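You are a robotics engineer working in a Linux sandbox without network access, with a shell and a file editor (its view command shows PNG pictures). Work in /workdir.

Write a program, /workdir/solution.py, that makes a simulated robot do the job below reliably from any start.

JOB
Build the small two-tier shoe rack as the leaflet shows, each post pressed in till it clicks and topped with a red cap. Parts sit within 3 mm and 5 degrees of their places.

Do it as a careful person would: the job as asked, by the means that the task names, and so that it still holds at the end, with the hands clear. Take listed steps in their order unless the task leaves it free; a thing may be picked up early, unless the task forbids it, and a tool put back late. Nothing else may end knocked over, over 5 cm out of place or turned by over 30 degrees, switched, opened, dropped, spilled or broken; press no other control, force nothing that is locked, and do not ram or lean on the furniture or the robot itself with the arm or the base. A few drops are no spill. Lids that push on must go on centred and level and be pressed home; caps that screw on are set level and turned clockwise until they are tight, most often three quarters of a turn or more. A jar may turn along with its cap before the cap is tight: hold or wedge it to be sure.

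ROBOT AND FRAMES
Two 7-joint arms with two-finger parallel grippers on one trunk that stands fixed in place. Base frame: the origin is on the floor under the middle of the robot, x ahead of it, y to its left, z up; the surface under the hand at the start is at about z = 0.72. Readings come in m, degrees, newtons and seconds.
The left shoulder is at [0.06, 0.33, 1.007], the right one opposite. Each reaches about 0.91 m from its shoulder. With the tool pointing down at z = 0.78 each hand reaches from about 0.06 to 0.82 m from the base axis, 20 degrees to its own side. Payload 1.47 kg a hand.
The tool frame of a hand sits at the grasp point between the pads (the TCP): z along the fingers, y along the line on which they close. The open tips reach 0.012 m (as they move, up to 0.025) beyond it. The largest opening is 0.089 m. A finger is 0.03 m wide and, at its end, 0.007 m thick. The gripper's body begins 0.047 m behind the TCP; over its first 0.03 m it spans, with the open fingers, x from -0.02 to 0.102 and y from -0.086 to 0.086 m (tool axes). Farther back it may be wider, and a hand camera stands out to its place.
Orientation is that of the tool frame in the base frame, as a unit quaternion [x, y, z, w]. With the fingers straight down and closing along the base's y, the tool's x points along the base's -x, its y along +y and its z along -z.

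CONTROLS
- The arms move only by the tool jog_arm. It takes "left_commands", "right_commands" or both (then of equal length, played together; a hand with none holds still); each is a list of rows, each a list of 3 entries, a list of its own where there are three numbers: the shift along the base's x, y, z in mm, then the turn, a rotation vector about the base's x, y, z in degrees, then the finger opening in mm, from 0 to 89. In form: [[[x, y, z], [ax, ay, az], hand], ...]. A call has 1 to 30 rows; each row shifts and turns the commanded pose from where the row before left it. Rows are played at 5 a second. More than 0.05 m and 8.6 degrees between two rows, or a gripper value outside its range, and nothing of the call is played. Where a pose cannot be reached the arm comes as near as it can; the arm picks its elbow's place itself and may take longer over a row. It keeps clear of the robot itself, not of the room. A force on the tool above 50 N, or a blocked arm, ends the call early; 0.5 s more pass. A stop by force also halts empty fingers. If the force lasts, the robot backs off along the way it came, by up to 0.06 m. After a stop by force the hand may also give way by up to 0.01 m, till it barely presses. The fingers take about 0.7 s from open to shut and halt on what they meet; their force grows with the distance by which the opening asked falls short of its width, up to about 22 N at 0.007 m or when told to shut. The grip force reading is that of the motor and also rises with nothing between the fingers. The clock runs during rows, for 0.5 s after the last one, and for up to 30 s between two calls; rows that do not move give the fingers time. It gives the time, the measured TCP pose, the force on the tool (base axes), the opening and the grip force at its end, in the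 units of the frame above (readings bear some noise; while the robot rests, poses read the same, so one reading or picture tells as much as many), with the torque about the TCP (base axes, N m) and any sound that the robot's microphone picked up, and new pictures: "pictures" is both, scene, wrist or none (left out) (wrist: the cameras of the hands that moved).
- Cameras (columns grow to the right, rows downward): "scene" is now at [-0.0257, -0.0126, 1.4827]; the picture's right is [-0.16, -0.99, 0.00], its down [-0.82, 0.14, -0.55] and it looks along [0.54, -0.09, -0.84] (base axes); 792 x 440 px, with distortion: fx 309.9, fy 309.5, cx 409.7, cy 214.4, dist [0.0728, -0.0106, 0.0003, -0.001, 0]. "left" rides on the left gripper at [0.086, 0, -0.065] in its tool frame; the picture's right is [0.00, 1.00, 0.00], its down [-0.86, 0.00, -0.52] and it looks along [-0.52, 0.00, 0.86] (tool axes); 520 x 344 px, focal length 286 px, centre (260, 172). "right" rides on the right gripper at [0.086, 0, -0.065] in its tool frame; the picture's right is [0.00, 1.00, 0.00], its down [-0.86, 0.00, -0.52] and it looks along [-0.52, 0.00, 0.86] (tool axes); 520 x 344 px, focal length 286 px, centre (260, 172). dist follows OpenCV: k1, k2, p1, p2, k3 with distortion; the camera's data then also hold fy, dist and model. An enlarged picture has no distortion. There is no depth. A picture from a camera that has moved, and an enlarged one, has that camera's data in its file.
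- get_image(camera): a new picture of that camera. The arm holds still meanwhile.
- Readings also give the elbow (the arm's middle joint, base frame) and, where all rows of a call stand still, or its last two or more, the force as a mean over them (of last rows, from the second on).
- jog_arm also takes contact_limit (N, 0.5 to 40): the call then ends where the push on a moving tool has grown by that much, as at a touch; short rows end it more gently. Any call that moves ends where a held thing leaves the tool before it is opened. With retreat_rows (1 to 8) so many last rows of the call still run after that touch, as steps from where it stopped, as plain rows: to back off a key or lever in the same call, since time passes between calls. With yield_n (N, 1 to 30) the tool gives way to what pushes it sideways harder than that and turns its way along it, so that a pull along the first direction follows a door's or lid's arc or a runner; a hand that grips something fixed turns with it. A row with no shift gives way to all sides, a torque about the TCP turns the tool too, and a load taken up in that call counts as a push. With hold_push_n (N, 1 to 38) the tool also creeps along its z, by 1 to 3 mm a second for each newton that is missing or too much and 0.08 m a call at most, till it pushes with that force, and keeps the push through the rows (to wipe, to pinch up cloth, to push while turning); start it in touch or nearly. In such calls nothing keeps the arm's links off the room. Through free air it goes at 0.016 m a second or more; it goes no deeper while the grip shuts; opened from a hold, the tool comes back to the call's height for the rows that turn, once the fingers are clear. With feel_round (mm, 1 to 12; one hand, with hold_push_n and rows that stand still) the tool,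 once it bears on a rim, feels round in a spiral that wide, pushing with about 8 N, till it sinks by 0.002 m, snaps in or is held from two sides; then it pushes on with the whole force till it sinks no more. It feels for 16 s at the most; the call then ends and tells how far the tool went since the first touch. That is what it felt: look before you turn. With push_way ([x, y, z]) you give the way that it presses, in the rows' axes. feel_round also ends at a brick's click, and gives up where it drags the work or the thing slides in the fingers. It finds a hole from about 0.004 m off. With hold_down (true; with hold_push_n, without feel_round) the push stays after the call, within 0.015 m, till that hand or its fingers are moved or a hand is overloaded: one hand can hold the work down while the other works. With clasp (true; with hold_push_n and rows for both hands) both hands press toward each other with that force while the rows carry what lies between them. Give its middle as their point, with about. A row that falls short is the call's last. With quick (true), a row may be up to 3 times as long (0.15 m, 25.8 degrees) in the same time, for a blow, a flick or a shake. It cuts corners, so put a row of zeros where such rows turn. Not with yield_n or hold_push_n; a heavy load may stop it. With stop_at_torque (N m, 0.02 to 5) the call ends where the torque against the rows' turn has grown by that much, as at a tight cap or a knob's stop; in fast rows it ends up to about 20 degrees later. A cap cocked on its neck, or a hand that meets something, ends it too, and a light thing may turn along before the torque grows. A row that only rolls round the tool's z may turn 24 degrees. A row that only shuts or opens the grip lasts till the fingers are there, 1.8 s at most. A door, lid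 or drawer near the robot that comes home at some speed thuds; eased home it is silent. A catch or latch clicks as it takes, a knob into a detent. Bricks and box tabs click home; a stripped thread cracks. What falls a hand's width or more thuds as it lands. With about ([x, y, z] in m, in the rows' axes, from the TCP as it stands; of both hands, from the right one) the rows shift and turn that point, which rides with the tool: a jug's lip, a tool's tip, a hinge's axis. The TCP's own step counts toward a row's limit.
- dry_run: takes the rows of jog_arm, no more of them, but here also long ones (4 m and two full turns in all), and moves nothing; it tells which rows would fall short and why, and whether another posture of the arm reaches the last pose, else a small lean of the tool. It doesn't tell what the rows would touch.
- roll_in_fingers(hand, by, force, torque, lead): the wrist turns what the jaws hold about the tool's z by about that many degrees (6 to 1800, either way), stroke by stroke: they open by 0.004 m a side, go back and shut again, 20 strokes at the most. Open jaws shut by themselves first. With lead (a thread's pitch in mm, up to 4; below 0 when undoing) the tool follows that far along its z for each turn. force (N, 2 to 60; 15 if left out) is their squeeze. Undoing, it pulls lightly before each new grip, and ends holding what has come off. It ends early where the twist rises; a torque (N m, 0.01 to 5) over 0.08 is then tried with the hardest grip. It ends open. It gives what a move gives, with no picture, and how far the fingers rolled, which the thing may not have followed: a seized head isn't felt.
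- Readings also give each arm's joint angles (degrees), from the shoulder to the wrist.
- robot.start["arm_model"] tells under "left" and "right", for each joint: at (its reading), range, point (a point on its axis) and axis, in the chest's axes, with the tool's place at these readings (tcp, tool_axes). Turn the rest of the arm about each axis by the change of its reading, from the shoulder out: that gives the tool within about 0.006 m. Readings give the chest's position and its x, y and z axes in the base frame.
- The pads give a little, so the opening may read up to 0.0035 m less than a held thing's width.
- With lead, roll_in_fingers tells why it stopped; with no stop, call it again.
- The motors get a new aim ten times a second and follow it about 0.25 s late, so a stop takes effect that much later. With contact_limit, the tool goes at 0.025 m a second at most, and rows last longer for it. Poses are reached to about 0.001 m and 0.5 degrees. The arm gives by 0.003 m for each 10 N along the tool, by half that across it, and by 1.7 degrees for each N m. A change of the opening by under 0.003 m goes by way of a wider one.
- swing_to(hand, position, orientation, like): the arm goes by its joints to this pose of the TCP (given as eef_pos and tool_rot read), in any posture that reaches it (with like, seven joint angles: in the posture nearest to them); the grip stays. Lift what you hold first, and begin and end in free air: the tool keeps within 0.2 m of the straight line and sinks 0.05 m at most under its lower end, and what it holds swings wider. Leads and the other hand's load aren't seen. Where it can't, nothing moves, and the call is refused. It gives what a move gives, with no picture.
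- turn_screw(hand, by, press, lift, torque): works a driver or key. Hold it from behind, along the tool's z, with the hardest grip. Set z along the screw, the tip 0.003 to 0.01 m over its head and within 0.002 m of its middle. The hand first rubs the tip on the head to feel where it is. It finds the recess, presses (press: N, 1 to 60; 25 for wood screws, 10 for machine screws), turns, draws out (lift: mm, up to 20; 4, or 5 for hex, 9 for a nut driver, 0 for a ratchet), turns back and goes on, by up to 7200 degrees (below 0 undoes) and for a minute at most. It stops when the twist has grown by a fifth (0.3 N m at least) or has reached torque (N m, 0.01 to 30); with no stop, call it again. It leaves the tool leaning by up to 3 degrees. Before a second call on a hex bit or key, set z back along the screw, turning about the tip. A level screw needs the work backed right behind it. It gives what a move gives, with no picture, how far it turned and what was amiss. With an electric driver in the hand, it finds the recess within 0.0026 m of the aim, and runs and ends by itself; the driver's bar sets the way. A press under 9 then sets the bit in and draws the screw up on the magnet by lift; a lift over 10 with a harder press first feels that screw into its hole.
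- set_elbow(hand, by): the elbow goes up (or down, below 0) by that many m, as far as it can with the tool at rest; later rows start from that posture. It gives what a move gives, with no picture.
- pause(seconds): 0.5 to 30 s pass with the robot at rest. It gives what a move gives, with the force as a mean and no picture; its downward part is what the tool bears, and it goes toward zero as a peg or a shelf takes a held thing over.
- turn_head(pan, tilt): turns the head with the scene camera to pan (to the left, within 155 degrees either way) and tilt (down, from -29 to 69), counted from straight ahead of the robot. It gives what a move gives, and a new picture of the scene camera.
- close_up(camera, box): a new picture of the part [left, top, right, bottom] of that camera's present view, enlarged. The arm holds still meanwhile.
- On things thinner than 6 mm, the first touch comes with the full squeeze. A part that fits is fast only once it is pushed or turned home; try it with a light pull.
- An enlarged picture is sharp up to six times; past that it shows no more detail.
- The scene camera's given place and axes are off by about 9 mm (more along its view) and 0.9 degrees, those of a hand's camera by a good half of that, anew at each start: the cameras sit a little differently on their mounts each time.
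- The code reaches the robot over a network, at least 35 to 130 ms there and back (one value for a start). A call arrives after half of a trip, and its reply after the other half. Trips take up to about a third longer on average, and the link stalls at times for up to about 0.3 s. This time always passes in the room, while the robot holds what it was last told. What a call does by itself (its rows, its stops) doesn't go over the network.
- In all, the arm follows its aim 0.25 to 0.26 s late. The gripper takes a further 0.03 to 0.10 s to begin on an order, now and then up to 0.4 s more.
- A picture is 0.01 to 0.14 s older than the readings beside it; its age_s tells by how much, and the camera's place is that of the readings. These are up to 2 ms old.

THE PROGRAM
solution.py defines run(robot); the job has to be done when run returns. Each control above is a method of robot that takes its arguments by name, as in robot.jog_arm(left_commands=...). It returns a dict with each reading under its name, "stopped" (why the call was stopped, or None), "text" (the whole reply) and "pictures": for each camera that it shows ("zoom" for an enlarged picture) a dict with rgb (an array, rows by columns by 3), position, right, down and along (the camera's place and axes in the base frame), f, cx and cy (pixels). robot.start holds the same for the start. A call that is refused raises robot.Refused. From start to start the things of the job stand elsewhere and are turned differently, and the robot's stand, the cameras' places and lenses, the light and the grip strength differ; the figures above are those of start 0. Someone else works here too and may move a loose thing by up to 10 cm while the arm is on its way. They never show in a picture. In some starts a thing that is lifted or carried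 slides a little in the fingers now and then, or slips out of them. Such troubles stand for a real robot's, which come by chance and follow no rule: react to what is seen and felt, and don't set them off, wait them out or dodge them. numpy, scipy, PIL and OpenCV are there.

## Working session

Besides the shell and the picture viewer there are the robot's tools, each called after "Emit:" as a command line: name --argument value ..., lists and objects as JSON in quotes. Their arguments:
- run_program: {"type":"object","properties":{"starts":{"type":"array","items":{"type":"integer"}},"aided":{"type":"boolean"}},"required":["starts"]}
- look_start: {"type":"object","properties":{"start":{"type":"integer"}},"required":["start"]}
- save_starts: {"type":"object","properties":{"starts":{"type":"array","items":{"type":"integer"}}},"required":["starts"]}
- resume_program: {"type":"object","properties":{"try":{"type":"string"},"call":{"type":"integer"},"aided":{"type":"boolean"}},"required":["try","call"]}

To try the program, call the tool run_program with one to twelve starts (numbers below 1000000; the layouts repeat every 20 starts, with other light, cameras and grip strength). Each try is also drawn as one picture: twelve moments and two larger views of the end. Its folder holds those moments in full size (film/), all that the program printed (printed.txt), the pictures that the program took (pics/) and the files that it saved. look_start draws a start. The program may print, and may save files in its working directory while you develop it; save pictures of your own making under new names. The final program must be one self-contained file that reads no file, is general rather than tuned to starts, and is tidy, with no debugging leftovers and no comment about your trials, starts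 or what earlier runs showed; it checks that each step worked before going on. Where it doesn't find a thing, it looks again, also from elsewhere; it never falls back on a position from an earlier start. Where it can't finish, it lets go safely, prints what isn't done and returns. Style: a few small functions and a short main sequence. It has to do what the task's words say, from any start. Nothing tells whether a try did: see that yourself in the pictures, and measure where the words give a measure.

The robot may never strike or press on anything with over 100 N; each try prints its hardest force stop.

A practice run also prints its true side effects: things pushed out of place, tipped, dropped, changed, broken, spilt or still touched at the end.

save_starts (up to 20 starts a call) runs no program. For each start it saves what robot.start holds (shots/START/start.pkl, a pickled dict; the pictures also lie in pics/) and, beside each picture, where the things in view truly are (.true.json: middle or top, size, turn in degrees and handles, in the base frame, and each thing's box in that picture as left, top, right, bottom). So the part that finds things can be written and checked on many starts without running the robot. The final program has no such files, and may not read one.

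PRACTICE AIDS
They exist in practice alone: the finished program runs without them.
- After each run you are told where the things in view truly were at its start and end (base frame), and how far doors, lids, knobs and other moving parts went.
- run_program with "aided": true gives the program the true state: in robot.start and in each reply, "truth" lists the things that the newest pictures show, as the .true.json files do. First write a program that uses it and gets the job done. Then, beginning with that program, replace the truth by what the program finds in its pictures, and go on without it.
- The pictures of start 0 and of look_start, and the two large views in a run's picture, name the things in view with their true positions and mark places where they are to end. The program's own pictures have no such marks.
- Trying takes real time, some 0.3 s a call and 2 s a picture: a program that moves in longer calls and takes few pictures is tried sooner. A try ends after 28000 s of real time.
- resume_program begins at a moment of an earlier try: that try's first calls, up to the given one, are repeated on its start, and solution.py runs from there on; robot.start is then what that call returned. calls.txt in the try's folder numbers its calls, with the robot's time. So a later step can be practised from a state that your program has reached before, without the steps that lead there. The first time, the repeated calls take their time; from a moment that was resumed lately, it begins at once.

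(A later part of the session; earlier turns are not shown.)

```bash
cd /workdir && cat src/5_*.py
```

```text
# ---------------------------------------------------------------- choosing grasps and ways

TRAVEL_HEIGHT = 0.215  # of the lowest point of a hand, over the board
ROBOT_FRONT = 0.13     # how far the trunk and the arms' bases stand out
SPINS = [pose(turn=angle * X) for angle in range(0, 360, 15)]


def grasps(part, board, rough):
    """Tool poses from which the part can be gripped, each with a cost for being off its middle.

    Rough ones do only for moving it to a better place.
    """
    kind, axis = part.kind, part.pose[:3, 0]
    yaws, tilts, rolls, shifts = range(0, 360, 15), (0, 12, 24, -12, -24), (0,), (0,)
    if abs(axis[2]) < 0.7:
        yaws = np.degrees(np.arctan2(axis[1], axis[0])) + np.array([0, 180])
        rolls += (10, -10, 20, -20) * (kind is ROD)
        shifts += (0.02, -0.02) * (kind is RAIL)
        if rough and kind is not CAP:
            shifts += tuple(np.linspace(-1, 1, 11) * (kind.half - 0.008) - kind.pinch)
    if axis[2] < 0.7 and kind in (POST, CAP) or rough:
        tilts += (36, 44, 52, 60)
    fingers = np.vstack([box(*ranges) for ranges in finger_boxes(kind.opening)[:2]])
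    tools, costs = [], []
    for yaw, tilt, roll, shift in product(yaws, tilts, rolls, shifts):
        pinch = apply(part.pose, [(kind.pinch + shift) * X])[0]
        tool = shifted(tool_turn(yaw, tilt) @ pose(turn=roll * X), pinch) @ pose(-0.013 * Z)
        tips = apply(tool, fingers * (1, 0, 1))[:, 2].min()
        lift = max(pinch[2] - kind.depth - tips, board + 0.002 - apply(tool, fingers)[:, 2].min())
        tools.append(shifted(tool, lift * (Z - tool[:3, 1] * tool[2, 1])))
        costs.append(20 * abs(shift + kind.pinch * rough))
    return np.array(tools), np.array(costs)


def centred(grip):
    """A part's pose in the tool's frame once the pads have centred it and squared it up."""
    along, across = unit(grip[:3, 0] * (1, 0, 1)), np.copysign(1, grip[1, 1]) * Y
    return pose_of_axes(grip[:3, 3] * (1, 0, 1), along, across, np.cross(along, across))


def equivalents(kind, frames):
    """The poses in which a part of this kind fills these places equally well."""
    turns = SPINS if kind.round else [pose()]
    if kind is ROD:
        turns = turns + [HALF_TURN @ turn for turn in turns]
    return np.array([frame @ turn for frame in frames for turn in turns])


@dataclass
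class Plan:
    cost: float
    hand: Hand
    part: Part
    grasp: np.ndarray


class Planner:
    """Weighs tool poses by reach, tilt, twist and the room around the hand."""

    def __init__(self, bench):
        self.bench = bench
        self.balked = []  # tool poses at which the fingers met something unknown
        self.variety = 0  # grows with each setback, so that the next try goes another way
        self.chance = np.random.default_rng(0)

    def whim(self, count):
        return self.variety * self.chance.random(count)

    def high_enough(self, tools):
        """How far tool poses must rise to pass over the rack."""
        corners = np.vstack([box(*ranges) for ranges in hand_boxes(0.04)])
        return self.bench.board + TRAVEL_HEIGHT - apply(tools, corners)[..., 2].min(-1)

    def ways_out(self, tools, kind, slanted):
        """For each pose, the one just clear of the part's seat, and the one at travel height."""
        clear = shifted(tools, (kind.engage + 0.008) * Z)
        away = tools[..., :3, 2] / np.minimum(tools[..., 2:3, 2], -0.3) if slanted else Z
        return clear, shifted(clear, np.maximum(self.high_enough(clear), 0)[..., None] * away)

    def room(self, hand, tools, opening, balls):
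        """The least gap around the hand and the forearm in each pose."""
        boxes = hand_boxes(opening)
        nearest = apply(tools, np.vstack([box(*ranges) for ranges in boxes[4:]])).min(-2)
        over_board, ahead = nearest[:, 2] - self.bench.board - 0.008, nearest[:, 0] - ROBOT_FRONT
        wrist = hand.posture(tools)[0]
        forearm = np.stack([wrist + share * (hand.shoulder + 0.15 * Z - wrist)
                            for share in (0, 0.12, 0.24)], axis=1)
        tall = balls[balls[:, 2] > self.bench.board + 0.02]
        beside = (norm(forearm[:, :, None] - tall[:, :3], axis=-1) - tall[:, 3]).min((1, 2)) - 0.06
        return np.minimum.reduce([box_gaps(tools, boxes, balls), over_board, ahead, beside])

    def costs(self, hand, stages, opening, balls):
        """The cost of each option, given as poses at its stages; infinite where it can't be done."""
        _, spare, twist = hand.posture(stages)
        tilt = np.degrees(np.arccos(np.clip(-stages[0, :, 2, 2], -1, 1)))
        spare, folded, cost = spare.min(0), spare.max(0), np.full(stages.shape[1], np.inf)
        fine = (spare > 0.006) & (folded < 0.505) & (tilt < 62)
        if fine.any():
            room = np.min([self.room(hand, tools[fine], opening, balls) for tools in stages], axis=0)
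            cost[fine] = np.where(room > -0.005, 2 * np.maximum(1 - room / 0.012, 0) ** 2, np.inf)
        strain = np.maximum(1 - spare / 0.035, 0) ** 2 + np.maximum((folded - 0.46) / 0.045, 0) ** 2
        other_arm = norm(stages[0, :, :2, 3] - hand.shoulder[:2] * (1, -1), axis=-1)
        strain += np.maximum((0.3 - other_arm) / 0.06, 0) ** 2
        return cost + tilt / 40 + strain - 0.4 * spare + 0.2 + 0.7 * (twist[0] / 180) ** 6

    def approaches(self, hand, tools, kind, balls):
        """For each tool pose its cost and the poses on the better way out."""
        options = []
        for slanted in (False, True):
            clear, high = self.ways_out(tools, kind, slanted)
            stages = np.array([tools, clear, (2 * clear + high) / 3, (clear + 2 * high) / 3, high])
            options.append((self.costs(hand, stages, kind.opening, balls) + 0.05 * slanted, high))
            if options[0][0].min() < 0.6 and len(tools) > 1:
                break
        costs, highs = (np.array(values) for values in zip(*options))
        return costs.min(0), clear, highs[costs.argmin(0), np.arange(len(tools))]

    def landing(self, hand, part, grip, goals, near=None):
        """The best tool pose that puts the part at one of the goals: cost, pose, clear, high."""
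        tools = goals @ inv(grip)
        tools = tools[tools[:, 2, 2] < -0.45]
        if not len(tools):
            return np.inf, None, None, None
        costs, clear, high = self.approaches(hand, tools, part.kind, self.bench.balls(but=part))
        if near is not None:
            costs = costs + [norm(turn_between(near, tool)) / 60 for tool in tools]
        best = costs.argmin()
        return costs[best], tools[best], clear[best], high[best]

    def plan(self, parts, goals, hands, rough=False):
        """The best way to bring one of the parts to one of the goals, or None."""
        options = []
        for hand, part in product(hands, parts):
            tools, extra = grasps(part, self.bench.board, rough)
            extra = extra + 1.5 * distance(part.pose, goals[0]) + self.whim(len(tools))
            for balked in self.balked:
                extra += 2 * (distance(balked, part.pose) < 0.09) * (tools[:, :3, 1] @ balked[:3, 1]) ** 4
            costs = extra + self.approaches(hand, tools, part.kind, self.bench.balls(but=part))[0]
            options += [Plan(cost, hand, part, tool) for cost, tool in zip(costs, tools)
                        if np.isfinite(cost)]
        best, weighed = None, {}
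        for option in sorted(options, key=lambda option: option.cost):
            if best and option.cost > best.cost:
                break
            grip = inv(option.grasp) @ option.part.pose
            key = (option.hand, *np.round(grip[:3, 0], 1), *np.round(grip[:3, 3], 2))
            if key not in weighed:
                weighed[key] = self.landing(option.hand, option.part, grip, goals)[0]
            option.cost += weighed[key]
            if option.cost < (best.cost if best else np.inf):
                best = option
        return best

    def viewpoints(self, hand, point, part=None, standoff=0.3, unlike=()):
        """Tool poses at travel height whose camera looks at the point, with their costs."""
        cameras = np.array([tool_turn(yaw, tilt) @ HAND_CAMERA
                            for yaw in range(0, 360, 30) for tilt in (-12, 0, 15, 30)])
        sight = cameras[:, :3, 2]
        tools = shifted(cameras, point - cameras[:, :3, 3] - standoff * sight) @ inv(HAND_CAMERA)
        tools = shifted(tools, np.maximum(self.high_enough(tools), 0)[:, None] * sight / sight[:, 2:])
        balls = self.bench.balls(part)
        costs = self.costs(hand, tools[None], WIDE_OPEN, balls + (0, 0, 0, 0.01))
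        slant = np.degrees(np.arccos(-sight[:, 2]))
        for view in unlike:
            costs += 4 * (sight @ unit(point - view.pose[:3, 3]) > 0.92)
        for weight, length in ((1, standoff + 0.01), (0.5, 0.5)) if part is not None else ():
            line = [((-0.008, 0.008), (-0.008, 0.008), (0, length))]
            costs += weight * (box_gaps(tools @ HAND_CAMERA, line, balls) < 0.004)
        if part is not None and part.kind is POST and part.stands:
            costs += np.maximum(30 - slant, 0) / 8
        elif part is not None and part.kind is CAP or standoff > 0.3:
            costs += slant / 25
        return tools, costs + self.whim(len(tools))

    def way(self, hand, end, load=None):
        """Targets that bring the hand, and its load, safely to the end."""
        start, balls = hand.pose, self.bench.balls(but=load and load.part)
        vias = [(*apply(self.bench.rack, [(x, y, 0)])[0, :2], max(start[2, 3], end[2, 3]) + up)
                for up in (0, 0.07, 0.14) for x in (0, -0.2, 0.06) for y in (0, -0.24, 0.24)]
        ways = sorted(([shifted(tool, via - tool[:3, 3]) for tool in (start, end)] + [end]
                       for via in vias),
                      key=lambda way: distance(start, way[0]) + distance(way[0], end))
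        best = -np.inf, None
        for way in [[end]] + ways:
            poses = hand.route(way, 0.02)
            gaps = self.room(hand, poses, float(hand.reading("opening")), balls)
            if load:
                gaps = np.minimum(gaps, box_gaps(poses @ load.grip, load.part.kind.bulk, balls))
            margins = np.minimum(gaps, hand.posture(poses)[1] + 0.012)
            best = max(best, (margins.min(), way), key=lambda option: option[0])
            if best[0] > min(0.018, margins[0] - 0.003, margins[-1] - 0.003):
                break
        return best[1]
```

```bash
cd /workdir && cat src/6_*.py
```

```text
# ---------------------------------------------------------------- the job

FIRM_GRIP = (0.0007, 0.0002, 0.0015, 0.1, 0.4, 0.1)  # how well a held part's pose is known
SLID_GRIP = (0.008, 0.0003, 0.008, 0.2, 8, 0.2)      # and once it has slid or swung between the pads
ATTEMPTS = 8                                         # setbacks allowed for one seat


@dataclass
class Load:
    """A part in the fingers."""
    hand: Hand
    part: Part
    grip: np.ndarray   # its pose in the tool's frame
    place: np.ndarray  # where it lay
    grasp: np.ndarray  # the tool's pose as it was gripped


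class Builder:
    def __init__(self, robot):
        self.rig = Rig(robot)
        self.bench = Bench(self.rig)
        self.planner = Planner(self.bench)
        self.load = None

    def hand_near(self, frame):
        return self.rig.hand("left" if frame[1, 3] > 0 else "right")

    def travel(self, hand, end):
        """Brings one hand to a pose at travel height, with the other one out of the way."""
        for other in self.rig.hands:
            if other is not hand:
                self.park(other)
        arrived = hand.move(*self.planner.way(hand, end, self.load))
        self.check_load()
        if not arrived:
            raise Setback("the arm was stopped on its way")

    def rise(self, hand):
        lift = self.planner.high_enough(hand.pose)
        if lift > 0.005:
            hand.move(shifted(hand.pose, lift * Z), step=0.02)

    def park(self, hand):
        if distance(hand.pose, hand.rest) > 0.03:
            self.rise(hand)
            hand.move(*self.planner.way(hand, hand.rest))
            hand.unfold()

    def check_load(self):
        if self.load and not self.load.hand.holds(self.load.part.kind):
            name, self.load = self.load.part.kind.name, None
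            raise Setback(f"a {name} is not in the fingers")

    def rack_view(self, camera, extra=()):
        corners = apply(self.bench.rack, box((-0.13, 0.13), (-0.165, 0.165), (0, 0.2)))
        return self.bench.note_clutter(self.rig.view(camera, [*corners, *extra]), rack=False)

    def locate_rack(self):
        """Turns the head until it finds the lower tier."""
        for pan, tilt in ((0, 55), (25, 50), (-25, 50), (0, 40), (0, 66)):
            self.rig.call("turn_head", pan=pan, tilt=tilt)
            whole = View(self.rig.pictures["scene"], pose())
            middle = whole.point_at(whole.centre, BOARD_HEIGHT)
            view = self.rig.view("scene", box((-0.3, 0.3), (-0.45, 0.45), (0,)) + middle)
            if self.bench.find_rack(view, grid(middle, 0.33, 0.45, BOARD_HEIGHT + 0.012)):
                self.bench.origin = self.bench.rack
                return self.bench.find_leaflet(self.rig.view("scene", self.bench.area()))
        raise Setback("the lower tier was not found")

    def prepare(self):
        """Clears the view, finds the rack and calibrates the three cameras on it."""
        bench, rig = self.bench, self.rig
        for hand in rig.hands:
            here = hand.pose
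            hand.move(shifted(here, (min(0.4 - here[0, 3], 0), 0, max(1.07 - here[2, 3], 0))))
            hand.unfold()
        rig.mounts = {camera: pose() for camera in rig.mounts}
        self.locate_rack()
        views = [self.rack_view("scene")]
        for hand in rig.hands:
            views += self.views_round_rack(hand)
        self.park(rig.hands[-1])
        slack = {"left": (0.005, 0.5), "right": (0.005, 0.5), "scene": (0.01, 1)}
        if bench.calibrate(views, slack, (0.015, 0.015, 0.0003, 0.02, 0.02, 2),
                           (0.03, 0.006, 0.004, 0.002, 0.0012, 0.0012),
                           [bench.rack_edges(view) for view in views]) < 0.65:
            raise Setback("the cameras do not agree on the rack")
        bench.origin = bench.rack
        bench.find_leaflet(rig.view("scene", bench.area()))

    def views_round_rack(self, hand):
        """Pictures of the rack from all round, by turns slanted and from above."""
        tools, costs = self.planner.viewpoints(hand, self.bench.rack[:3, 3] + 0.02 * Z)
        twists, tilts = hand.posture(tools)[2], np.degrees(np.arcsin(tools[:, 2, 0]))
        views = []
        for twist, tilt in ((-130, -12), (-65, 30), (0, -12), (65, 30), (130, -12)):
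            self.travel(hand, tools[np.argmin(costs + abs(twists - twist) / 40 + abs(tilts - tilt) / 12)])
            views.append(self.rack_view(hand.side))
        return views

    def look_around(self, kind, thorough):
        """Surveys the bench with the scene camera and, while such parts are missing, the hands'."""
        bench = self.bench
        for hand in self.rig.hands:
            self.park(hand)
        for sideways in ((-0.62, 0.02), (-0.08, 0.56)):
            bench.survey(self.rig.view("scene", bench.area(sideways)), kind)
        for y, x in product((-0.42, -0.22, 0, 0.22, 0.42), (-0.12, 0.08)):
            if not bench.loose_parts(kind) or thorough and bench.missing(kind):
                spot = bench.origin @ pose((x, y, 0))
                hand = self.face(self.hand_near(spot), spot[:3, 3], standoff=0.4)
                if hand:
                    bench.survey(self.rig.view(hand.side, apply(spot, box(*[(-1, 1)] * 3))), kind)

    def face(self, preferred, point, near=None, **options):
        """Points a hand's camera at a spot. Gives the hand that did, or None if neither can."""
        near, choices = preferred.pose if near is None else near, []
        for hand in self.rig.hands:
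            tools, costs = self.planner.viewpoints(hand, point, **options)
            costs += [norm(turn_between(near, tool)) / 120 for tool in tools] if hand is preferred else 2
            choices.append((costs.min(), hand, tools[costs.argmin()]))
        cost, hand, tool = min(choices, key=lambda choice: choice[0])
        if np.isfinite(cost):
            hand.asked = WIDE_OPEN
            with suppress(Setback):  # a picture from short of that pose may do as well
                self.travel(hand, tool)
            return hand
        return None

    def part_view(self, camera, part, margin=0.015):
        corners = np.vstack([part.balls()[:, :3] + shift for shift in box(*[(-1, 1)] * 3)
                             * (part.kind.radius + margin)])
        return self.bench.note_clutter(self.rig.view(camera, corners), but=part)

    def examine(self, part, hand, grasp):
        """Takes a close look at the part from two sides before it is gripped."""
        views = []
        for _ in range(2):
            hand = self.face(hand, part.pose[:3, 3], grasp, part=part, unlike=views)
            if not hand:
                raise Setback(f"no way to look at a {part.kind.name}")
            views.append(self.part_view(hand.side, part, 0.025))
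        seen = pin_down(part, views, self.rig.pictures["scene"]["position"], self.bench.board)
        if seen:
            part.pose = seen.pose
            return
        self.bench.loose.remove(part)
        self.bench.refuted.append(part)
        raise Setback(f"a {part.kind.name} is not where it was")

    def still_there(self, hand, part):
        """A last look before the fingers go down. A rod's tips show only to the scene camera."""
        camera, slack = ("scene", 0.003) if part.kind is ROD else (hand.side, 0.001)
        views = [self.part_view(camera, part)]
        frame = fit(part.shape, part.pose, views, (slack,) * 3 + (0.5,) * 3)
        hidden = part.kind is ROD and not any(views[0].shows(end[None]) for end in part.spine()[::2])
        return hidden or support(part.shape, frame, views) > 0.3

    def pick(self, plan):
        hand, part, grasp = plan.hand, plan.part, plan.grasp
        kind = part.kind
        _, (clear,), (high,) = self.planner.approaches(hand, grasp[None], kind,
                                                       self.bench.balls(but=part))
        hand.asked = kind.opening
        self.travel(hand, high)
        above = shifted(grasp, 0.03 * Z)
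        hand.move(clear if clear[2, 3] > above[2, 3] else above, step=0.025)
        hand.settle(above)
        if not self.still_there(hand, part):
            hand.move(high, step=0.025)
            raise Setback(f"a {kind.name} has moved")
        if not hand.lower(0.03, force=4, step=0.003):
            hand.move(shifted(hand.pose, 0.001 * Z))
        if hand.pose[2, 3] - grasp[2, 3] > kind.slack:
            self.planner.balked.append(grasp)
            hand.move(clear, high, step=0.025)
            raise Setback(f"the fingers did not get down beside a {kind.name}")
        hand.fingers(0)
        self.bench.loose.remove(part)
        self.bench.taken.append(Part(kind, part.pose))
        self.load = Load(hand, part, centred(inv(hand.pose) @ part.pose), part.pose, hand.pose)
        if not hand.holds(kind):
            hand.fingers(kind.opening)
        hand.move(clear, step=0.008)
        hand.move(high, step=0.025)
        self.check_load()

    def measure_load(self):
        """Sees how the part sits in the fingers, and whether the rack has moved."""
        hand, part, grip = self.load.hand, self.load.part, self.load.grip
        kind, tool = part.kind, hand.pose
        part.pose = tool @ grip
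        views = [self.rack_view("scene", part.balls()[:, :3] + 0.03 * Z), self.rack_view(hand.side)]
        for view in views:
            view.cluttered |= view.mask_of(part.bodies(), 4)
        self.bench.follow_rack(views)
        views = [self.bench.note_clutter(views[0])]
        if kind is not ROD:
            views.append(self.part_view(hand.side, part))
        pads = tool @ pose(0.013 * Z)
        part.pose, share = best_fit(kind.shape, [part.pose], views, FIRM_GRIP, axes=pads)
        slides = sorted(product((0, 0.012, -0.012, 0.03, -0.03), (0, 0.01), (0, 6, -6, 14, -14)),
                        key=lambda slide: norm(np.multiply(slide, (100, 100, 0.15))))
        starts = [pads @ pose((x, 0, z), swing * Y) @ inv(pads) @ tool @ grip for x, z, swing in slides]
        slid = best_fit(kind.shape, starts[:1 if share > 0.7 else None], views, SLID_GRIP, 0.75, axes=pads)
        if slid[1] > share + 0.12:
            part.pose, share = slid
        self.check_load()
        if share < 0.4:
            raise Setback(f"the {kind.name} in the fingers was not made out")
        if (kind is RAIL and notch_evidence(part.pose, views) < -0.2 or kind is POST and
                best_fit(kind.shape, [tool @ grip @ HALF_TURN], views, SLID_GRIP, axes=pads)[1] > share + 0.08):
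            raise Setback(f"the {kind.name} is the wrong way round")
        self.load.grip = inv(tool) @ part.pose

    def landing(self, frame, near=None):
        """The tool poses that bring the held part to this pose: at it, just clear, and high above."""
        load = self.load
        goals = equivalents(load.part.kind, [frame])
        cost, *poses = self.planner.landing(load.hand, load.part, load.grip, goals, near)
        if not np.isfinite(cost):
            raise Setback(f"the {load.part.kind.name} cannot be brought to its place as it is held")
        return poses

    def set_in(self, seat):
        """Puts the held part into a seat of the rack and presses it home."""
        hand, kind, bench = self.load.hand, self.load.part.kind, self.bench
        in_sight = tool_turn(180) if kind is CAP else None  # the gripper then hides it least
        for attempt in range(2 if kind is CAP else 4):  # a cap that catches tilts in the fingers
            tool, clear, high = self.landing(bench.rack @ kind.seats[seat], in_sight)
            aside = (bench.rack[:3, 3] - tool[:3, 3]) * (0, 0.35, 0) * (kind is POST)
            self.travel(hand, shifted(high, aside))
            self.measure_load()
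            tool, clear, high = self.landing(bench.rack @ kind.seats[seat], hand.pose)
            self.travel(hand, high)
            hand.settle(shifted(tool, (kind.engage + 0.004) * Z))
            self.check_load()
            self.rig.sounds.clear()
            if self.slides_in(tool, feel=attempt > 0) and self.pressed_home(tool):
                return self.release(clear, high)
            hand.move(clear, high, step=0.008)
            self.check_load()
        raise Setback(f"a {kind.name} would not go in")

    def slides_in(self, tool, feel):
        """Lowers the held part gently to near this tool pose, easing it in where it catches."""
        hand, kind = self.load.hand, self.load.part.kind

        def caught():
            return hand.pose[2, 3] - tool[2, 3] > (0.004 if kind is ROD else 0.006)

        if hand.lower(0.012, force=kind.push - 2, step=0.001):
            hand.lower(kind.engage - 0.007, force=kind.push - 1, step=0.002)
        for ease in (False, True, True):
            if ease and caught():
                hand.press(kind.push, slide=self.way_to_give())
            sinking = True
            while caught() and sinking:
                sinking = hand.press(kind.push)
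        if caught() and feel and kind is not ROD:
            hand.press(kind.push, feel_round=3)
        return not caught()

    def way_to_give(self):
        """How a caught part should shift: as a chamfer pushes it; a rod also away from its high end."""
        hand = self.load.hand
        shift = np.clip(0.0004 * hand.reading("contact_force") * (1, 1, 0), -0.002, 0.002)
        if self.load.part.kind is ROD:
            axis = (hand.pose @ self.load.grip)[:3, 0]
            lever = axis @ np.cross(Z, hand.reading("ft_torque"))
            shift -= 0.003 * np.clip(lever / 0.12, -1, 1) * axis
        return shift

    def pressed_home(self, tool):
        hand, kind = self.load.hand, self.load.part.kind
        for force in (kind.push, 2 * kind.push):
            hand.press(force)
            clicked = any("snap" in sound or "click" in sound for sound in self.rig.sounds)
            if clicked if kind is POST else hand.pose[2, 3] - tool[2, 3] < 0.0025:
                return True
        return False

    def release(self, clear, high):
        """Takes the weight off the part, opens the fingers and rises."""
        hand, kind, self.load = self.load.hand, self.load.part.kind, None
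        hand.play([(0.00025 * max(hand.reading("contact_force")[2] - 1, 0) * Z, 0 * Z)])
        hand.fingers(kind.opening)
        hand.move(shifted(hand.pose, (clear[2, 3] - hand.pose[2, 3]) * Z), high, step=0.02)

    def set_down(self, place):
        """Lays the held part down in this pose."""
        hand, part, grip = self.load.hand, self.load.part, self.load.grip
        tool, clear, high = self.landing(place, self.load.grasp)
        self.travel(hand, high)
        hand.settle(clear)
        hand.lower(clear[2, 3] - tool[2, 3] + 0.004, force=3, step=0.002)
        self.bench.loose.append(Part(part.kind, hand.pose @ grip))
        self.release(clear, high)

    def put_back(self):
        """Returns a held part to where it lay: as it was last seen to be held, or else as gripped."""
        if self.load:
            self.rise(self.load.hand)
            with suppress(Setback):
                self.set_down(self.load.place)
        if self.load:
            self.load.grip = inv(self.load.grasp) @ self.load.place
            self.set_down(self.load.place)

    def free_places(self, part):
        """Poses in which the part could rest on the board, roomy ones near the rack first."""
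        kind, origin = part.kind, self.bench.origin
        spots = box(np.arange(-0.18, 0.1, 0.0175), np.arange(-0.35, 0.36, 0.035), (kind.radius,))
        frames = np.array([pose(spot, yaw * Z) for spot in spots for yaw in (0, 90)])
        ends = apply(frames, [-kind.half * X, kind.half * X])[..., 0]
        frames = origin @ frames[(ends.min(1) > -0.2) & (ends.max(1) < 0.125)]
        gaps = box_gaps(frames, kind.bulk, self.bench.balls(but=part))
        remote = norm(frames[:, :2, 3] - apply(origin, [-0.16 * X])[0, :2], axis=1)
        places = []
        for k in np.argsort(0.05 * remote - np.minimum(gaps, 0.03)):
            if gaps[k] > 0.012 and len(places) < 5 and all(distance(frames[k], p) > 0.1 for p in places):
                places.append(frames[k])
        stances = [pose(), HALF_TURN] + [UPRIGHT] * (kind is CAP)
        return [place @ stance for place in places for stance in stances]

    def choose(self, part, goals):
        """A plan that brings the part to one of the goals, or else to a place on the way there."""
        hands, kind = self.rig.hands, part.kind
        best = self.planner.plan([part], goals, hands), None
        cost = best[0].cost if best[0] else np.inf
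        self.bench.loose.remove(part)
        for place in self.free_places(part) if cost > 4 else []:
            onward = self.planner.plan([Part(kind, place)], goals, hands)
            first = onward and self.planner.plan([part], equivalents(kind, [place]), hands, True)
            if first and first.cost + onward.cost + 1 < cost:
                best, cost = (first, place), first.cost + onward.cost + 1
        if best[0] is None:
            raise Setback(f"a {kind.name} lies where the fingers cannot take it")
        self.bench.loose.append(part)
        return best

    def confirm(self, hand, kind, seat):
        """Looks, from up to three sides, whether a seat is filled; measures the rack anew with it."""
        bench, entry = self.bench, (kind, seat)
        bench.built += [entry] * (entry not in bench.built)
        point = (bench.rack @ kind.seats[seat])[:3, 3] - 0.04 * Z * (kind is POST)
        for turn in (0, 120, 120):
            hand = self.face(hand, point, pose(turn=turn * Z) @ hand.pose) or hand
            views = [self.rack_view("scene"), self.rack_view(hand.side)]
            if bench.follow_rack(views) > 0.8:
                bench.calibrate(views, {"scene": (0.001, 0.1)}, FLAT_SLACK, (0.002, 0.0012))
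            if bench.seated(kind, seat, views) > 0.5:
                return True
        bench.built.remove(entry)
        return False

    def add_part(self, kind, seat):
        """Takes one part a stage further: into its seat or, where need be, to a better place."""
        parts = self.bench.loose_parts(kind)
        if not parts:
            self.bench.refuted.clear()
            raise Setback(f"no {kind.name} was found")
        goals = equivalents(kind, [self.bench.rack @ kind.seats[seat]])
        plan = self.planner.plan(parts, goals, self.rig.hands)
        part = plan.part if plan else parts[0]
        self.examine(part, plan.hand if plan else self.hand_near(part.pose), plan and plan.grasp)
        plan, stop = self.choose(part, goals)
        self.pick(plan)
        if stop is not None:
            return self.set_down(stop)
        self.set_in(seat)
        if not self.confirm(plan.hand, kind, seat):
            raise Setback(f"a {kind.name} does not sit in its place")

    def review(self):
        """Checks the record of what is built, closely wherever the scene camera disagrees."""
        bench = self.bench
        for hand in self.rig.hands:
            self.park(hand)
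        views = [self.rack_view("scene")]
        bench.follow_rack(views)
        current = (bench.next_seat() or [CAP])[0]
        for kind, seat in bench.built + [(current, seat) for seat in bench.open_seats(current)]:
            if (bench.seated(kind, seat, views) > 0.45) != ((kind, seat) in bench.built):
                self.confirm(self.hand_near(kind.seats[seat]), kind, seat)

    def persist(self, step):
        """Runs step(number of setbacks so far) until it gets through, or has failed too often."""
        for setbacks in range(ATTEMPTS + 1):
            self.planner.variety = min(0.3 * setbacks, 1.5)
            try:
                self.put_back()
                return step(setbacks)
            except Setback as setback:
                if setbacks == ATTEMPTS:
                    raise
                print(f"Trying again: {setback}.")

    def fill(self, kind, seat, setbacks):
        """Works at one seat for as long as it is the next, looking round first where that is due."""
        if setbacks or seat == 0 or not self.bench.loose_parts(kind):
            self.review()
            if self.bench.next_seat() == (kind, seat):
                self.look_around(kind, thorough=kind is POST or setbacks > 1)
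        for _ in range(3):
            if self.bench.next_seat() != (kind, seat):
                return
            self.add_part(kind, seat)

    def build(self):
        self.persist(lambda _: self.prepare())
        for _ in range(2 * sum(len(kind.seats) for kind in STEPS)):
            if not self.bench.next_seat():
                self.persist(lambda _: self.review())
            if not self.bench.next_seat():
                return
            self.persist(partial(self.fill, *self.bench.next_seat()))

    def finish(self):
        """Leaves the hands empty and clear, and says how far the job got."""
        with suppress(Setback):
            self.put_back()
        if self.load:
            hand, above = self.load.hand, shifted(self.load.grasp, 0.2 * Z)
            hand.move(above)
            hand.lower(0.2, force=3, step=0.004)
            self.release(above, above)
        for hand in self.rig.hands if self.bench.origin is not None else ():
            self.park(hand)
        left = [f"{len(self.bench.open_seats(kind))} {kind.name}(s)" for kind in STEPS
                if self.bench.open_seats(kind)]
        print("Not fitted: " + ", ".join(left) if left else "The shoe rack is built.")


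def run(robot):
    builder = Builder(robot)
    try:
        builder.build()
    except Setback as reason:
        print(f"Stopped: {reason}.")
    builder.finish()
```

```bash
cd /workdir && cat hb.py; cat wrap.py; cat lg.sh; cat harness.py; ls runs | tail -40
```

```text
"""hb.py N [variant...]: in-hand fits on recorded pictures, from true and from shifted priors."""
import os; os.environ['OMP_NUM_THREADS']=os.environ['OPENBLAS_NUM_THREADS']='1'
from off import *
import glob,re,multiprocessing as mp,collections
wrap.OUT=open('/dev/null','w'); cv2.setNumThreads(1)
def cases():
    out=[]
    for f in sorted(glob.glob('runs/0[12]*/log.txt')):
        if f[5:8]<'016' or f[5:8]=='022': continue
        for l in open(f):
            if 'PICK' in l: kind=l.split()[3]; first=True
            if ' held ' in l and 'err[' in l and first:
                first=False; e=eval(re.search(r'err(\[[^]]*\])',l).group(1))
                if not re.search(r' t\d\d+ yaw',l) or kind=='rod': out.append((f.split('/')[1],int(l.split()[0]),kind))
    return out
def old(kind,tool,grip,views):
    pads=tool@pose(0.013*Z); T,share=best_fit(kind.shape,[tool@grip],views,FIRM_GRIP,axes=pads)
    slides=sorted(product((0,0.012,-0.012,0.03,-0.03),(0,0.01),(0,6,-6,14,-14)),key=lambda s:norm(np.multiply(s,(100,100,0.15))))
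    starts=[pads@pose((x,0,z),w*Y)@inv(pads)@tool@grip for x,z,w in slides]
    slid=best_fit(kind.shape,starts[:1 if share>0.7 else None],views,SLID_GRIP,0.75,axes=pads)
    return slid if slid[1]>share+.12 else (T,share)
def cross(shape,T,views):
    agree=[]
    for view in views:
        seen=inv(view.pose)@T; e=match_edges(shape,view,seen,.002)
        al=unit(view.pixels(apply(seen,e.points+1e-3*X))-view.pixels(apply(seen,e.points)))
        sc=(abs(e.misfit(view,seen))<np.maximum(.0008,e.scale))*np.minimum(e.strength/.05,1); c=abs(dot(al,e.normals))>.6
        agree.append((sc.sum()+1)/(len(sc)+2)); agree.append((sc[c].sum()+1.5)/(c.sum()+3))
    return np.mean(agree)
def make(merit,margin,enough,xs,zs,ws,reaches=(0.008,0.004,0.002,0.0012),pen=0):
    def f(kind,tool,grip,views):
        pads=tool@pose(0.013*Z); T=fit(kind.shape,tool@grip,views,FIRM_GRIP,pads,reaches); best=(merit(kind.shape,T,views)+margin,T)
        for x,z,w in sorted(product(xs,zs,ws),key=lambda s:norm(np.multiply(s,(100,100,0.15)))):
            if best[0]>enough: break
            T=fit(kind.shape,pads@pose((x,0,z),w*Y)@inv(pads)@tool@grip,views,SLID_GRIP,pads,reaches); m=merit(kind.shape,T,views)-pen*norm(np.multiply((x,z,w),(100,100,0.15)))
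            if m>best[0]: best=m,T
        return best[1],best[0]
    return f
A=make(support,.06,.93,(0,.01,-.01,.025,-.025),(0,.005,.011),(0,5,-5,12,-12))
Bv=make(cross,.06,.9,(0,.01,-.01,.025,-.025),(0,.005,.011),(0,5,-5,12,-12))
Cv=make(cross,.05,.9,(0,.007,-.007,.015,-.015),(0,.005,.011),(0,4,-4,9,-9),(.004,.002,.0012),.01)
def staged(stages,enough=.92):
    def f(kind,tool,grip,views):
        pads=tool@pose(0.013*Z); best=tool@grip,-1
        for slack,margin,slides,reaches in stages:
            if best[1]+margin>1 or best[1]>enough: continue
            starts=[pads@pose((x,0,z),w*Y)@inv(pads)@tool@grip for x,z,w in sorted(slides,key=lambda s:norm(np.multiply(s,(100,100,0.15))))]
            r=best_fit(kind.shape,starts,views,slack,enough,axes=pads,reaches=reaches)
            if r[1]>best[1]+margin: best=r
        return best
    return f
R4=(0.008,0.004,0.002,0.0012); R3=R4[1:]; NS=(0.008,.0003,.008,.2,.4,.2)
SW=(SLID_GRIP,.12,list(product((0,.012,-.012,.03,-.03),(0,.01),(0,6,-6,14,-14))),R4)
D=staged([(FIRM_GRIP,0,[(0,0,0)],R4),(NS,.05,list(product((0,.008,-.008,.02,-.02),(0,.005,.011),(0,))),R4),SW])
Ev=staged([(FIRM_GRIP,0,[(0,0,0)],R3),(FIRM_GRIP,.03,[(0,z,0) for z in (.004,.008,.012)],R3),(NS,.06,list(product((0,.008,-.008,.02,-.02),(0,.005,.011),(0,))),R4),SW])
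F=staged([(FIRM_GRIP,0,[(0,0,0)],R3),(NS,.04,list(product((0,.006,-.006,.013,-.013),(0,.005,.011),(0,))),R3),SW])
def penal(stages,enough=.92):
    def f(kind,tool,grip,views):
        pads=tool@pose(0.013*Z); best=tool@grip,-1
        for slack,pen,slides,reaches in stages:
            if best[1]>enough-pen: continue
            starts=[pads@pose((x,0,z),w*Y)@inv(pads)@tool@grip for x,z,w in sorted(slides,key=lambda s:norm(np.multiply(s,(100,100,0.15))))]
            r=best_fit(kind.shape,starts,views,slack,enough,axes=pads,reaches=reaches)
            if r[1]-pen>best[1]: best=r[0],r[1]-pen
        return best
    return f
SL=list(product((0,.006,-.006,.013,-.013),(0,.005,.011),(0,)))
G=penal([(FIRM_GRIP,0,[(0,0,0)],R3),(NS,.05,SL,R3),(SLID_GRIP,.11,SW[2],R4)],.95)
H=penal([(FIRM_GRIP,0,[(0,0,0)],R3),(NS,.05,SL,R3),(SLID_GRIP,.10,list(product((0,.012,-.012,.03,-.03),(0,.008),(0,4,-4,9,-9,15,-15))),R3)],.95)
def load(name,n,kn):
    R=Run(name); kind=KIND[kn]; k=n-(1 if kind is ROD else 2); b=R.at(k,n); L=b.load
    if not L or any(R.C[i][0]!='close_up' for i in range(k,n+1)): return None
    tool=L.hand.pose; V=[b.bench.note_clutter(R.view(i,b)) for i in ((k,) if kind is ROD else (k,n))]
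    t=[t for i in (k,n) for t in R.C[i][2].get('truth',[]) if kn in t['name']]
    if not t: return None
    true=np.array(min(t,key=lambda t:norm(np.array(t['centre'])-(tool@L.grip)[:3,3]))['centre'])
    return kind,tool,L.grip,V,true
def job(a):
    name,n,kn,variants=a; c=load(name,n,kn)
    if not c: return []
    kind,tool,grip,V,true=c; rng=np.random.default_rng(n); out=[]
    if norm((tool@grip)[:3,3]-true)>.012: return []
    pads=pose(0.013*Z); down=unit(inv(tool)[:3,:3]@-Z)
    for tag,d in (('none',pose()),('down',pose(-rng.uniform(.003,.012)*down)),('side',pose(rng.choice([-1,1])*rng.uniform(.003,.012)*X)),('swing',pads@pose(turn=rng.choice([-1,1])*rng.uniform(2,8)*Y)@inv(pads))):
        if tag=='swing' and kind is CAP: continue
        for v in variants:
            t=time.time(); T,s=(globals().get(v) or getattr(rack,v))(kind,tool,d@grip,V); e=T[:3,3]-true
            ax=np.degrees(np.arccos(min(1,abs(T[:3,0]@(tool@grip)[:3,0]))))
            out.append((kn,tag,v,norm(e[:2])*1000,abs(e[2])*1000,ax,time.time()-t,name[2:].replace('start',''),n))
    return out
if __name__=='__main__':
    C=cases(); N=int(sys.argv[1]); rng=np.random.default_rng(0); kinds=os.environ.get('K','post rail rod cap').split()
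    S=[L[i] for k in kinds for L in [[c for c in C if c[2]==k]] for i in rng.permutation(len(L))[:N]]+[('023_start64',148,'post'),('023_start61',247,'rail')]
    with mp.Pool() as P: out=sum(P.map(job,[c+(sys.argv[2:],) for c in S if c[2] in kinds],1),[])
    for k in kinds:
        for v in sys.argv[2:]:
            row=[]
            for tag in ('none','down','side','swing'):
                r=np.array([o[3:7] for o in out if o[:3]==(k,tag,v)])
                if len(r): row.append(f"{tag}: xy{np.median(r[:,0]):.1f} bad {((r[:,0]>2.5)|(r[:,1]>3.5)|(r[:,2]>2)).sum()}/{len(r)} {r[:,3].mean():.1f}s")
            print(k,v,' | '.join(row))
    if os.environ.get('SHOW'): print([(o[0],o[1],o[7],o[8],*np.round(o[3:6],1)) for o in out if o[2]==sys.argv[-1] and o[1] in os.environ['SHOW'] and (o[3]>2.5 or o[4]>3.5 or o[5]>2)])
"""Development wrapper: logs calls, estimates against the truth, and overlays."""
import pickle,time,traceback,os,numpy as np,cv2,rack
from rack import *
OUT=None; CALLS=[]; TRUTH={}; N=[0]; T=[0]; DIR='.'; B=[None]; LAST={}
KIND={k.name:k for k in STEPS}
def log(*a):
    OUT.write(f'{N[0]:3d} {T[0]:4.0f} '+' '.join(str(x) for x in a)+'\n'); OUT.flush()
def state(b):
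    c=b.bench
    return dict(rack=c.rack,origin=c.origin,leaflet=c.leaflet,built=[(k.name,s) for k,s in c.built],loose=[(p.kind.name,p.pose.copy()) for p in c.loose],mounts=dict(b.rig.mounts),taken=[(p.kind.name,p.pose.copy()) for p in c.taken],
                load=b.load and (b.load.part.kind.name,b.load.grip.copy(),b.load.hand.side,b.load.place.copy(),b.load.grasp.copy()),asked=[h.asked for h in b.rig.hands])
def restore(b,s):
    c=b.bench; c.rack,c.origin,c.leaflet=s['rack'],s['origin'],s['leaflet']; c.built=[(KIND[k],i) for k,i in s['built']]; c.loose=[Part(KIND[k],p) for k,p in s['loose']]; b.rig.mounts=s['mounts']; c.taken=[Part(KIND[k],p) for k,p in s.get('taken',[])]
    L=s['load'] and (s['load']+('left',pose(),pose()))[:5]; b.load=L and Load(b.rig.hand(L[2]),Part(KIND[L[0]],pose()),L[1],L[3],L[4])
    for h,a in zip(b.rig.hands,s['asked']): h.asked=a
def slim(r):
    r=dict(r); P={}
    for k,v in (r.get('pictures') or {}).items():
        os.makedirs(f'{DIR}/v',exist_ok=True); cv2.imwrite(f'{DIR}/v/{N[0]:03d}_{k}.jpg',v['rgb'][...,::-1],[1,97,cv2.IMWRITE_JPEG_SAMPLING_FACTOR,cv2.IMWRITE_JPEG_SAMPLING_FACTOR_444]); P[k]={a:b for a,b in v.items() if a!='rgb'}
    r['pictures']=P; return r
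class Proxy:
    def __init__(s,robot): s.r=robot; s.start=robot.start; s.Refused=robot.Refused; CALLS.append(('start',{},slim(robot.start),None))
    def __getattr__(s,name):
        def f(**k):
            st=B[0] and state(B[0])
            try: r=getattr(s.r,name)(**k)
            except s.Refused as e: N[0]+=1; log('  REFUSED',name,str(e)[:200]); CALLS.append((name,k,{},st)); raise
            N[0]+=1; T[0]=r.get('time',T[0]); CALLS.append((name,k,slim(r),st))
            if r.get('pictures') and 'truth' in r: TRUTH['t']=r['truth']
            odd=[l for l in r['text'].split('\n') if l and not l.startswith(('left_','right_','left joints','right joints','time','chest','head')) and 'has an f' not in l and 'as much as was asked' not in l and l!='heard: snap' and 'since the first touch' not in l]
            if odd: log('  !',name,' | '.join(odd)[:230])
            if N[0]%50==0: pickle.dump(CALLS,open(f'{DIR}/calls.pkl','wb'))
            return r
        return f
def mm(v): return np.round(np.array(v)*1000,1).tolist()
def err(name,T):
    L=[t for t in TRUTH.get('t',[]) if name in t['name']]
    if not L: return ''
    t=min(L,key=lambda t:norm(np.array(t['centre'])-T[:3,3])); d=T[:3,3]-t['centre']+((0,0,.021) if name=='tier' else 0*Z)
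    return f"err{mm(d)}"+(f" y{t['yaw']:.0f}" if name in('rail','rod') else '')+(f" t{t['tilt']}" if t['tilt'] and name!='rod' else '')
def desc(T):
    el=np.degrees(np.arcsin(np.clip(T[2,0],-1,1)))
    return f'{np.round(T[:3,3]*1000).astype(int).tolist()}'+(f' az{np.degrees(np.arctan2(T[1,0],T[0,0])):.1f}' if abs(el)<80 else '')+f' el{el:.0f}'
def tool(T): return f'yaw{(np.degrees(np.arctan2(-T[0,1],T[1,1])))%360:.0f} tilt{np.degrees(np.arcsin(T[2,0])):.0f}'+(f' roll{np.degrees(np.arcsin(T[2,1])):.0f}' if abs(T[2,1])>.05 else '')
def J(h): return 'J'+str(np.round(h.reading('joint angles')).astype(int).tolist()).replace(' ','')
def draw(items,v,g=.7):
    im=(255*(v.rgb[...,::-1]/255.)**g).astype(np.uint8).copy(); im[v.covered>0]=im[v.covered>0]*.75+(50,0,0)
    for shape,T in items:
        seen=inv(v.pose)@T; e=match_edges(shape,v,seen,.002); ok=(abs(e.misfit(v,seen))<np.maximum(.0008,e.scale))&(e.strength>0)
        for p,o in zip(v.pixels(apply(seen,e.points)),ok): cv2.circle(im,tuple(np.round(p*16).astype(int)),14,(0,255,0) if o else (255,0,255),-1,cv2.LINE_AA,4)
    return im
def save(tag,items,views):
    for k,v in enumerate(views): cv2.imwrite(f'{DIR}/dbg_{N[0]:03d}_{tag}{k}.jpg',draw(items,v))
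def hook(owner,name,after=None,before=None,always=None):
    f=getattr(owner,name)
    def g(*a,**k):
        if before: before(*a,**k)
        try: r=f(*a,**k)
        except Setback:
            if always: always(*a,**k)
            raise
        if after: after(r,*a,**k)
        return r
    setattr(owner,name,g)
def install():
    Kind.__repr__=lambda k:k.name; Shape.__repr__=lambda k:"shape"; np.set_printoptions(legacy="1.25",suppress=True)
    hook(View,'__init__',lambda r,v,p,m:setattr(v,'rgb',p['rgb']))
    hook(Builder,'__init__',lambda r,b,*a:B.__setitem__(0,b))
    hook(rack,'support',lambda r,shape,frame,views,among=None,*a:among or LAST.update(s=r,shape=shape,frame=frame,views=views))
    hook(Setback,'__init__',lambda r,s,m:log('SETBACK',m))
    def cal(r,b,views,ms,*a):
        if len(ms)>1 or r<.65: log('  cal',f'{r:.2f}',mm(b.rack[:3,3]),desc(b.rack),err('tier',b.rack),{c[0]:mm(b.rig.mounts[c][:3,3]) for c in ms} if len(ms)>1 else ''); save('cal',[(b.rack_shape(),b.rack)],views)
    hook(Bench,'calibrate',cal)
    hook(Bench,'find_leaflet',lambda r,b,v:support(LEAFLET,b.leaflet,[v])>.8 or log('  leaflet',desc(b.leaflet),f"{LAST['s']:.2f}"))
    def sur0(b,v,*a): LAST['loose']=list(b.loose)
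    def sur(r,b,v,*a):
        f=lambda p:f"{p.kind.name}{np.round(p.pose[:2,3]*1000).astype(int).tolist()}".replace(' ','')+(f'{np.degrees(np.arctan2(p.pose[1,0],p.pose[0,0])):.0f}' if p.kind is RAIL else '')
        log('survey',v.camera,*['+'+f(p) for p in b.loose if p not in LAST['loose']],*['-'+f(p) for p in LAST['loose'] if p not in b.loose],'missing',[b.missing(k) for k in STEPS])
        v.cluttered=v.mask([]); save('survey',[(p.shape,p.pose) for p in b.loose],[v])
    hook(Bench,'survey',sur,sur0)
    def ch(r,b,p,goals): LAST['choice']=f"{p.kind.name} {b.bench.next_seat()[1]} {r[0].hand.side} {r[0].cost:.2f} {desc(r[0].part.pose)} {tool(r[0].grasp)} {'' if r[1] is None else 'via '+desc(r[1])}"
    hook(Builder,'choose',ch)
    hook(rack,'refit',lambda r,p,views,*a:len(views)>1 and LAST.update(lv=views))
    def ex0(b,p):
        q=p; v=LAST.get('lv',[]); LAST['seen']=f"look {support(q.shape,q.pose,v):.2f} {err(q.kind.name,q.pose)}"; save('look',[(q.shape,q.pose)],v)
    hook(Builder,'examine',lambda r,b,p,*a:ex0(b,p),None,lambda b,p,*a:(ex0(b,p),log('  ',desc(p.pose),LAST['seen'])))
    hook(Builder,'choose',None,None,lambda b,p,*a:log('  ',desc(p.pose),LAST['seen']))
    hook(Builder,'pick',lambda r,b,p:log('  picked',LAST['last'],p.hand.reading('opening'),J(p.hand)),lambda b,p:log('PICK',LAST['choice'],LAST['seen']))
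    def ml0(b): LAST['grip']=b.load.grip.copy()
    def ml(r,b):
        if not b.load: return
        p=b.load.part; h=b.load.hand; g=inv(h.pose)@p.pose; v=LAST['views']
        log('  held',*[f'{support(p.kind.shape,p.pose,[x]):.2f}' for x in v],'slid',mm(g[:3,3]-LAST['grip'][:3,3]),f"{turn_between(LAST['grip'],g)[1]:.1f}",err(p.kind.name,p.pose),tool(h.pose),J(h))
        save('held',[(p.kind.shape,p.pose)],v)
    hook(Builder,'measure_load',ml,ml0,lambda b:ml(0,b))
    hook(Hand,'lower',lambda r,h,d,force,step:r or log('    touch',mm(h.pose[2,3]),force))
    def mv(r,h,*t,**k):
        if not r or distance(h.pose,t[-1])>.004: log('    short',h.side,mm(h.pose[:3,3]-t[-1][:3,3]),f'{norm(turn_between(h.pose,t[-1])):.1f}',J(h))
    hook(Hand,'move',mv)
    hook(Builder,'pressed_home',lambda r,b,t:LAST.update(pr=f"{r} {mm(b.load.hand.pose[:3,3]-t[:3,3])} F{b.load.hand.reading('contact_force').tolist()}") or r or log('  pressed',LAST['pr']))
    def sd(r,b,k,s,views):
        if len(views)==1: LAST.setdefault('rev',[]).append(f'{k.name[:2]}{r:.2f}'); return
        log('  set',LAST.pop('pr',''),'conf',f"{r:.2f}",err(k.name,b.rack@k.seats[s]),'rack',mm(b.rack[:2,3]-b.origin[:2,3])); save('conf',[(k.shape,LAST['frame'])],LAST['views'])
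    hook(Bench,'seated',sd)
    hook(Builder,'review',lambda r,b:log('review',*[x for x in LAST.pop('rev',[]) if float(x[2:])<.7]))
    def fr(r,b,views):
        e=err('tier',b.rack)
        if r<.75 or (e and max(map(abs,eval(e.split(']')[0][3:]+']')[:2]))>1.6): log('  follow',f'{r:.2f}',e); save('fol',[(b.rack_shape(),b.rack)],views)
    hook(Bench,'follow_rack',fr)
    hook(Hand,'press',lambda r,h,f,*a,**k:LAST.get('z',0)-h.pose[2,3]>.003 and log('    pressed on',mm(LAST['z']-h.pose[2,3]),k),lambda h,f,*a,**k:LAST.update(z=h.pose[2,3]))
    def st(r,b,h,p):
        LAST['last']=f"last {LAST['s']:.2f}"
        save('last',[(p.shape,LAST['frame'])],LAST['views'])
    hook(Builder,'still_there',st)
DROPS={}
def drops(plan):
    """plan: {kind name: [(nth pick, phase), ...]}; opens the fingers for a moment to stand in for a slip."""
    count={}; due=[None]; mv=Hand.move
    def before(b,p):
        k=p.part.kind.name; count[k]=count.get(k,0)+1; due[0]=dict(plan.get(k,[])).get(count[k]); LAST['moves']=0
    hook(Builder,'pick',None,before)
    def move(h,*t,step=0.04):
        b=B[0]
        if not(b and b.load and due[0] is not None): return mv(h,*t,step=step)
        LAST['moves']+=1; n,share=due[0]
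        if LAST['moves']!=n: return mv(h,*t,step=step)
        due[0]=None; poses=h.route(t,step); k=max(1,int(share*(len(poses)-1)))
        rows=[[(1000*(q[:3,3]-p[:3,3])).tolist(),turn_between(p,q).tolist(),0 if i<k-1 else 1000*b.load.part.kind.width+6] for i,(p,q) in enumerate(zip(poses[:k+1],poses[1:k+1]))]
        rows+=[[[0,0,0],[0,0,0],rows[-1][2]]]*2+[[[0,0,0],[0,0,0],0]]*3
        for i in range(0,len(rows),30): h.rig.call('jog_arm',**{h.side+'_commands':rows[i:i+30]})
        h.fingers(0); log('DROP',b.load.part.kind.name,n,share,mm(h.pose[:3,3]-b.bench.rack[:3,3])); LAST['dropped']=b.load.part.kind.name; return False
    Hand.move=move
    def sur(r,b,v,kind):
        if LAST.get('dropped') and v.camera=='scene':
            L=[t for t in TRUTH.get('t',[]) if kind.name in t['name'] and min(distance(pose(t['centre']),b.rack@s) for s in kind.seats)>.01 and (t['tilt']>(12 if kind is ROD else 1) or abs(t['centre'][2]-b.board-kind.heights[0])>.002 or kind is not POST and min([distance(pose(t['centre']),p.pose) for p in b.loose]+[1])>.01)]
            if L: log('  true',*[f"{mm(np.array(t['centre'])-b.rack[:3,3])}y{t['yaw']:.0f}t{t['tilt']}" for t in L]); LAST['dropped']=None
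    hook(Bench,'survey',sur)
def run(robot,main=None):
    global OUT
    OUT=open(f'{DIR}/log.txt','w'); install(); DROPS and drops(DROPS); t=time.time(); c=time.process_time()
    try: (main or rack.run)(Proxy(robot))
    except Exception: log(traceback.format_exc()[-1500:]); print('CRASH')
    finally:
        log('END real',round(time.time()-t),'cpu',round(time.process_time()-c)); pickle.dump(CALLS,open(f'{DIR}/calls.pkl','wb'))
#!/bin/bash
# lg.sh run [all]: the log without the routine lines
cd /workdir; python3 - "$@" <<'F'
import sys,re,glob
for d in sorted(glob.glob('runs/'+sys.argv[1]+'*' if '_' not in sys.argv[1] else 'runs/'+sys.argv[1])):
    print('==',d); L=open(d+'/log.txt').read().split('\n'); out=[]
    lo,hi=(int(sys.argv[2]),int(sys.argv[3])) if len(sys.argv)>3 else (0,-1)
    for l in L:
        if not l.strip(): continue
        try: n=int(l.split()[0])
        except ValueError: out.append(l); continue
        full=lo<=n<=hi
        if hi>0 and not full: continue
        if re.search(r'survey \w+ missing',l) or re.search(r'review$',l): continue
        if not full:
            e=re.search(r'err\[([^]]*)\]',l); e=max(abs(float(x)) for x in e.group(1).split(',')) if e else 0
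            f=lambda k:float(re.search(k+r' ([0-9.]+)',l).group(1)) if re.search(k+r' ([0-9.]+)',l) else 1
            if 'PICK' in l and e<1.5 and f('look')>.7 and 'via' not in l: last=l; continue
            if 'picked' in l and f('last')>.6: continue
            if ' held ' in l and 'slid [' in l and e<1.7 and max(float(x) for x in l.split('held')[1].split('slid')[0].split())>.7 and max(abs(float(x)) for x in re.search(r'slid \[([^]]*)\]',l).group(1).split(','))<2.5: continue
            if ' set ' in l and e<2 and f('conf')>.65 and max(abs(float(x)) for x in re.search(r'rack \[([^]]*)\]',l).group(1).split(','))<3: continue
            if '  short' in l and max(abs(float(x)) for x in re.search(r'\[([^]]*)\]',l).group(1).split(','))<8: continue
            if 'survey' in l and n<42 or ' cal ' in l and e<1 and f('cal')>.8: continue
        out.append(re.sub(r' J\[.*','',l) if '  short' not in l else l)
    print('\n'.join(re.sub(r'\s+',' ',x.replace(', ',','))[:150] for x in out[:int(sys.argv[4]) if len(sys.argv)>4 else 45]))
F
import sys,os; sys.path.insert(0,'/workdir')
import wrap,numpy as np
from wrap import run
s=int(os.getcwd().split('start')[-1]); rng=np.random.default_rng(s)
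PH=[(2,.6),(2,1.0),(3,.15),(3,.3),(3,.3),(3,.5),(3,.75),(3,1.0)]
for k,n,c in ((('post',5,2),('rail',2,1),('cap',4,1)) if s%2==0 else (('rail',2,1),('rod',5,2),('cap',5,2))):
    wrap.DROPS[k]=[(int(i)+1,PH[rng.integers(len(PH))]) for i in rng.choice(n,c,replace=False)]
016_start16
016_start17
016_start19
016_start6
016_start7
016_start8
017_start20
017_start21
017_start22
017_start25
017_start28
017_start29
017_start30
017_start32
017_start33
017_start38
018_start20
018_start25
018_start28
019_start8
020_start8
021_start40
021_start41
021_start43
021_start46
021_start48
021_start49
021_start52
021_start57
022_start57
023_start60
023_start61
023_start62
023_start63
023_start64
023_start65
023_start66
023_start67
023_start68
023_start69
```

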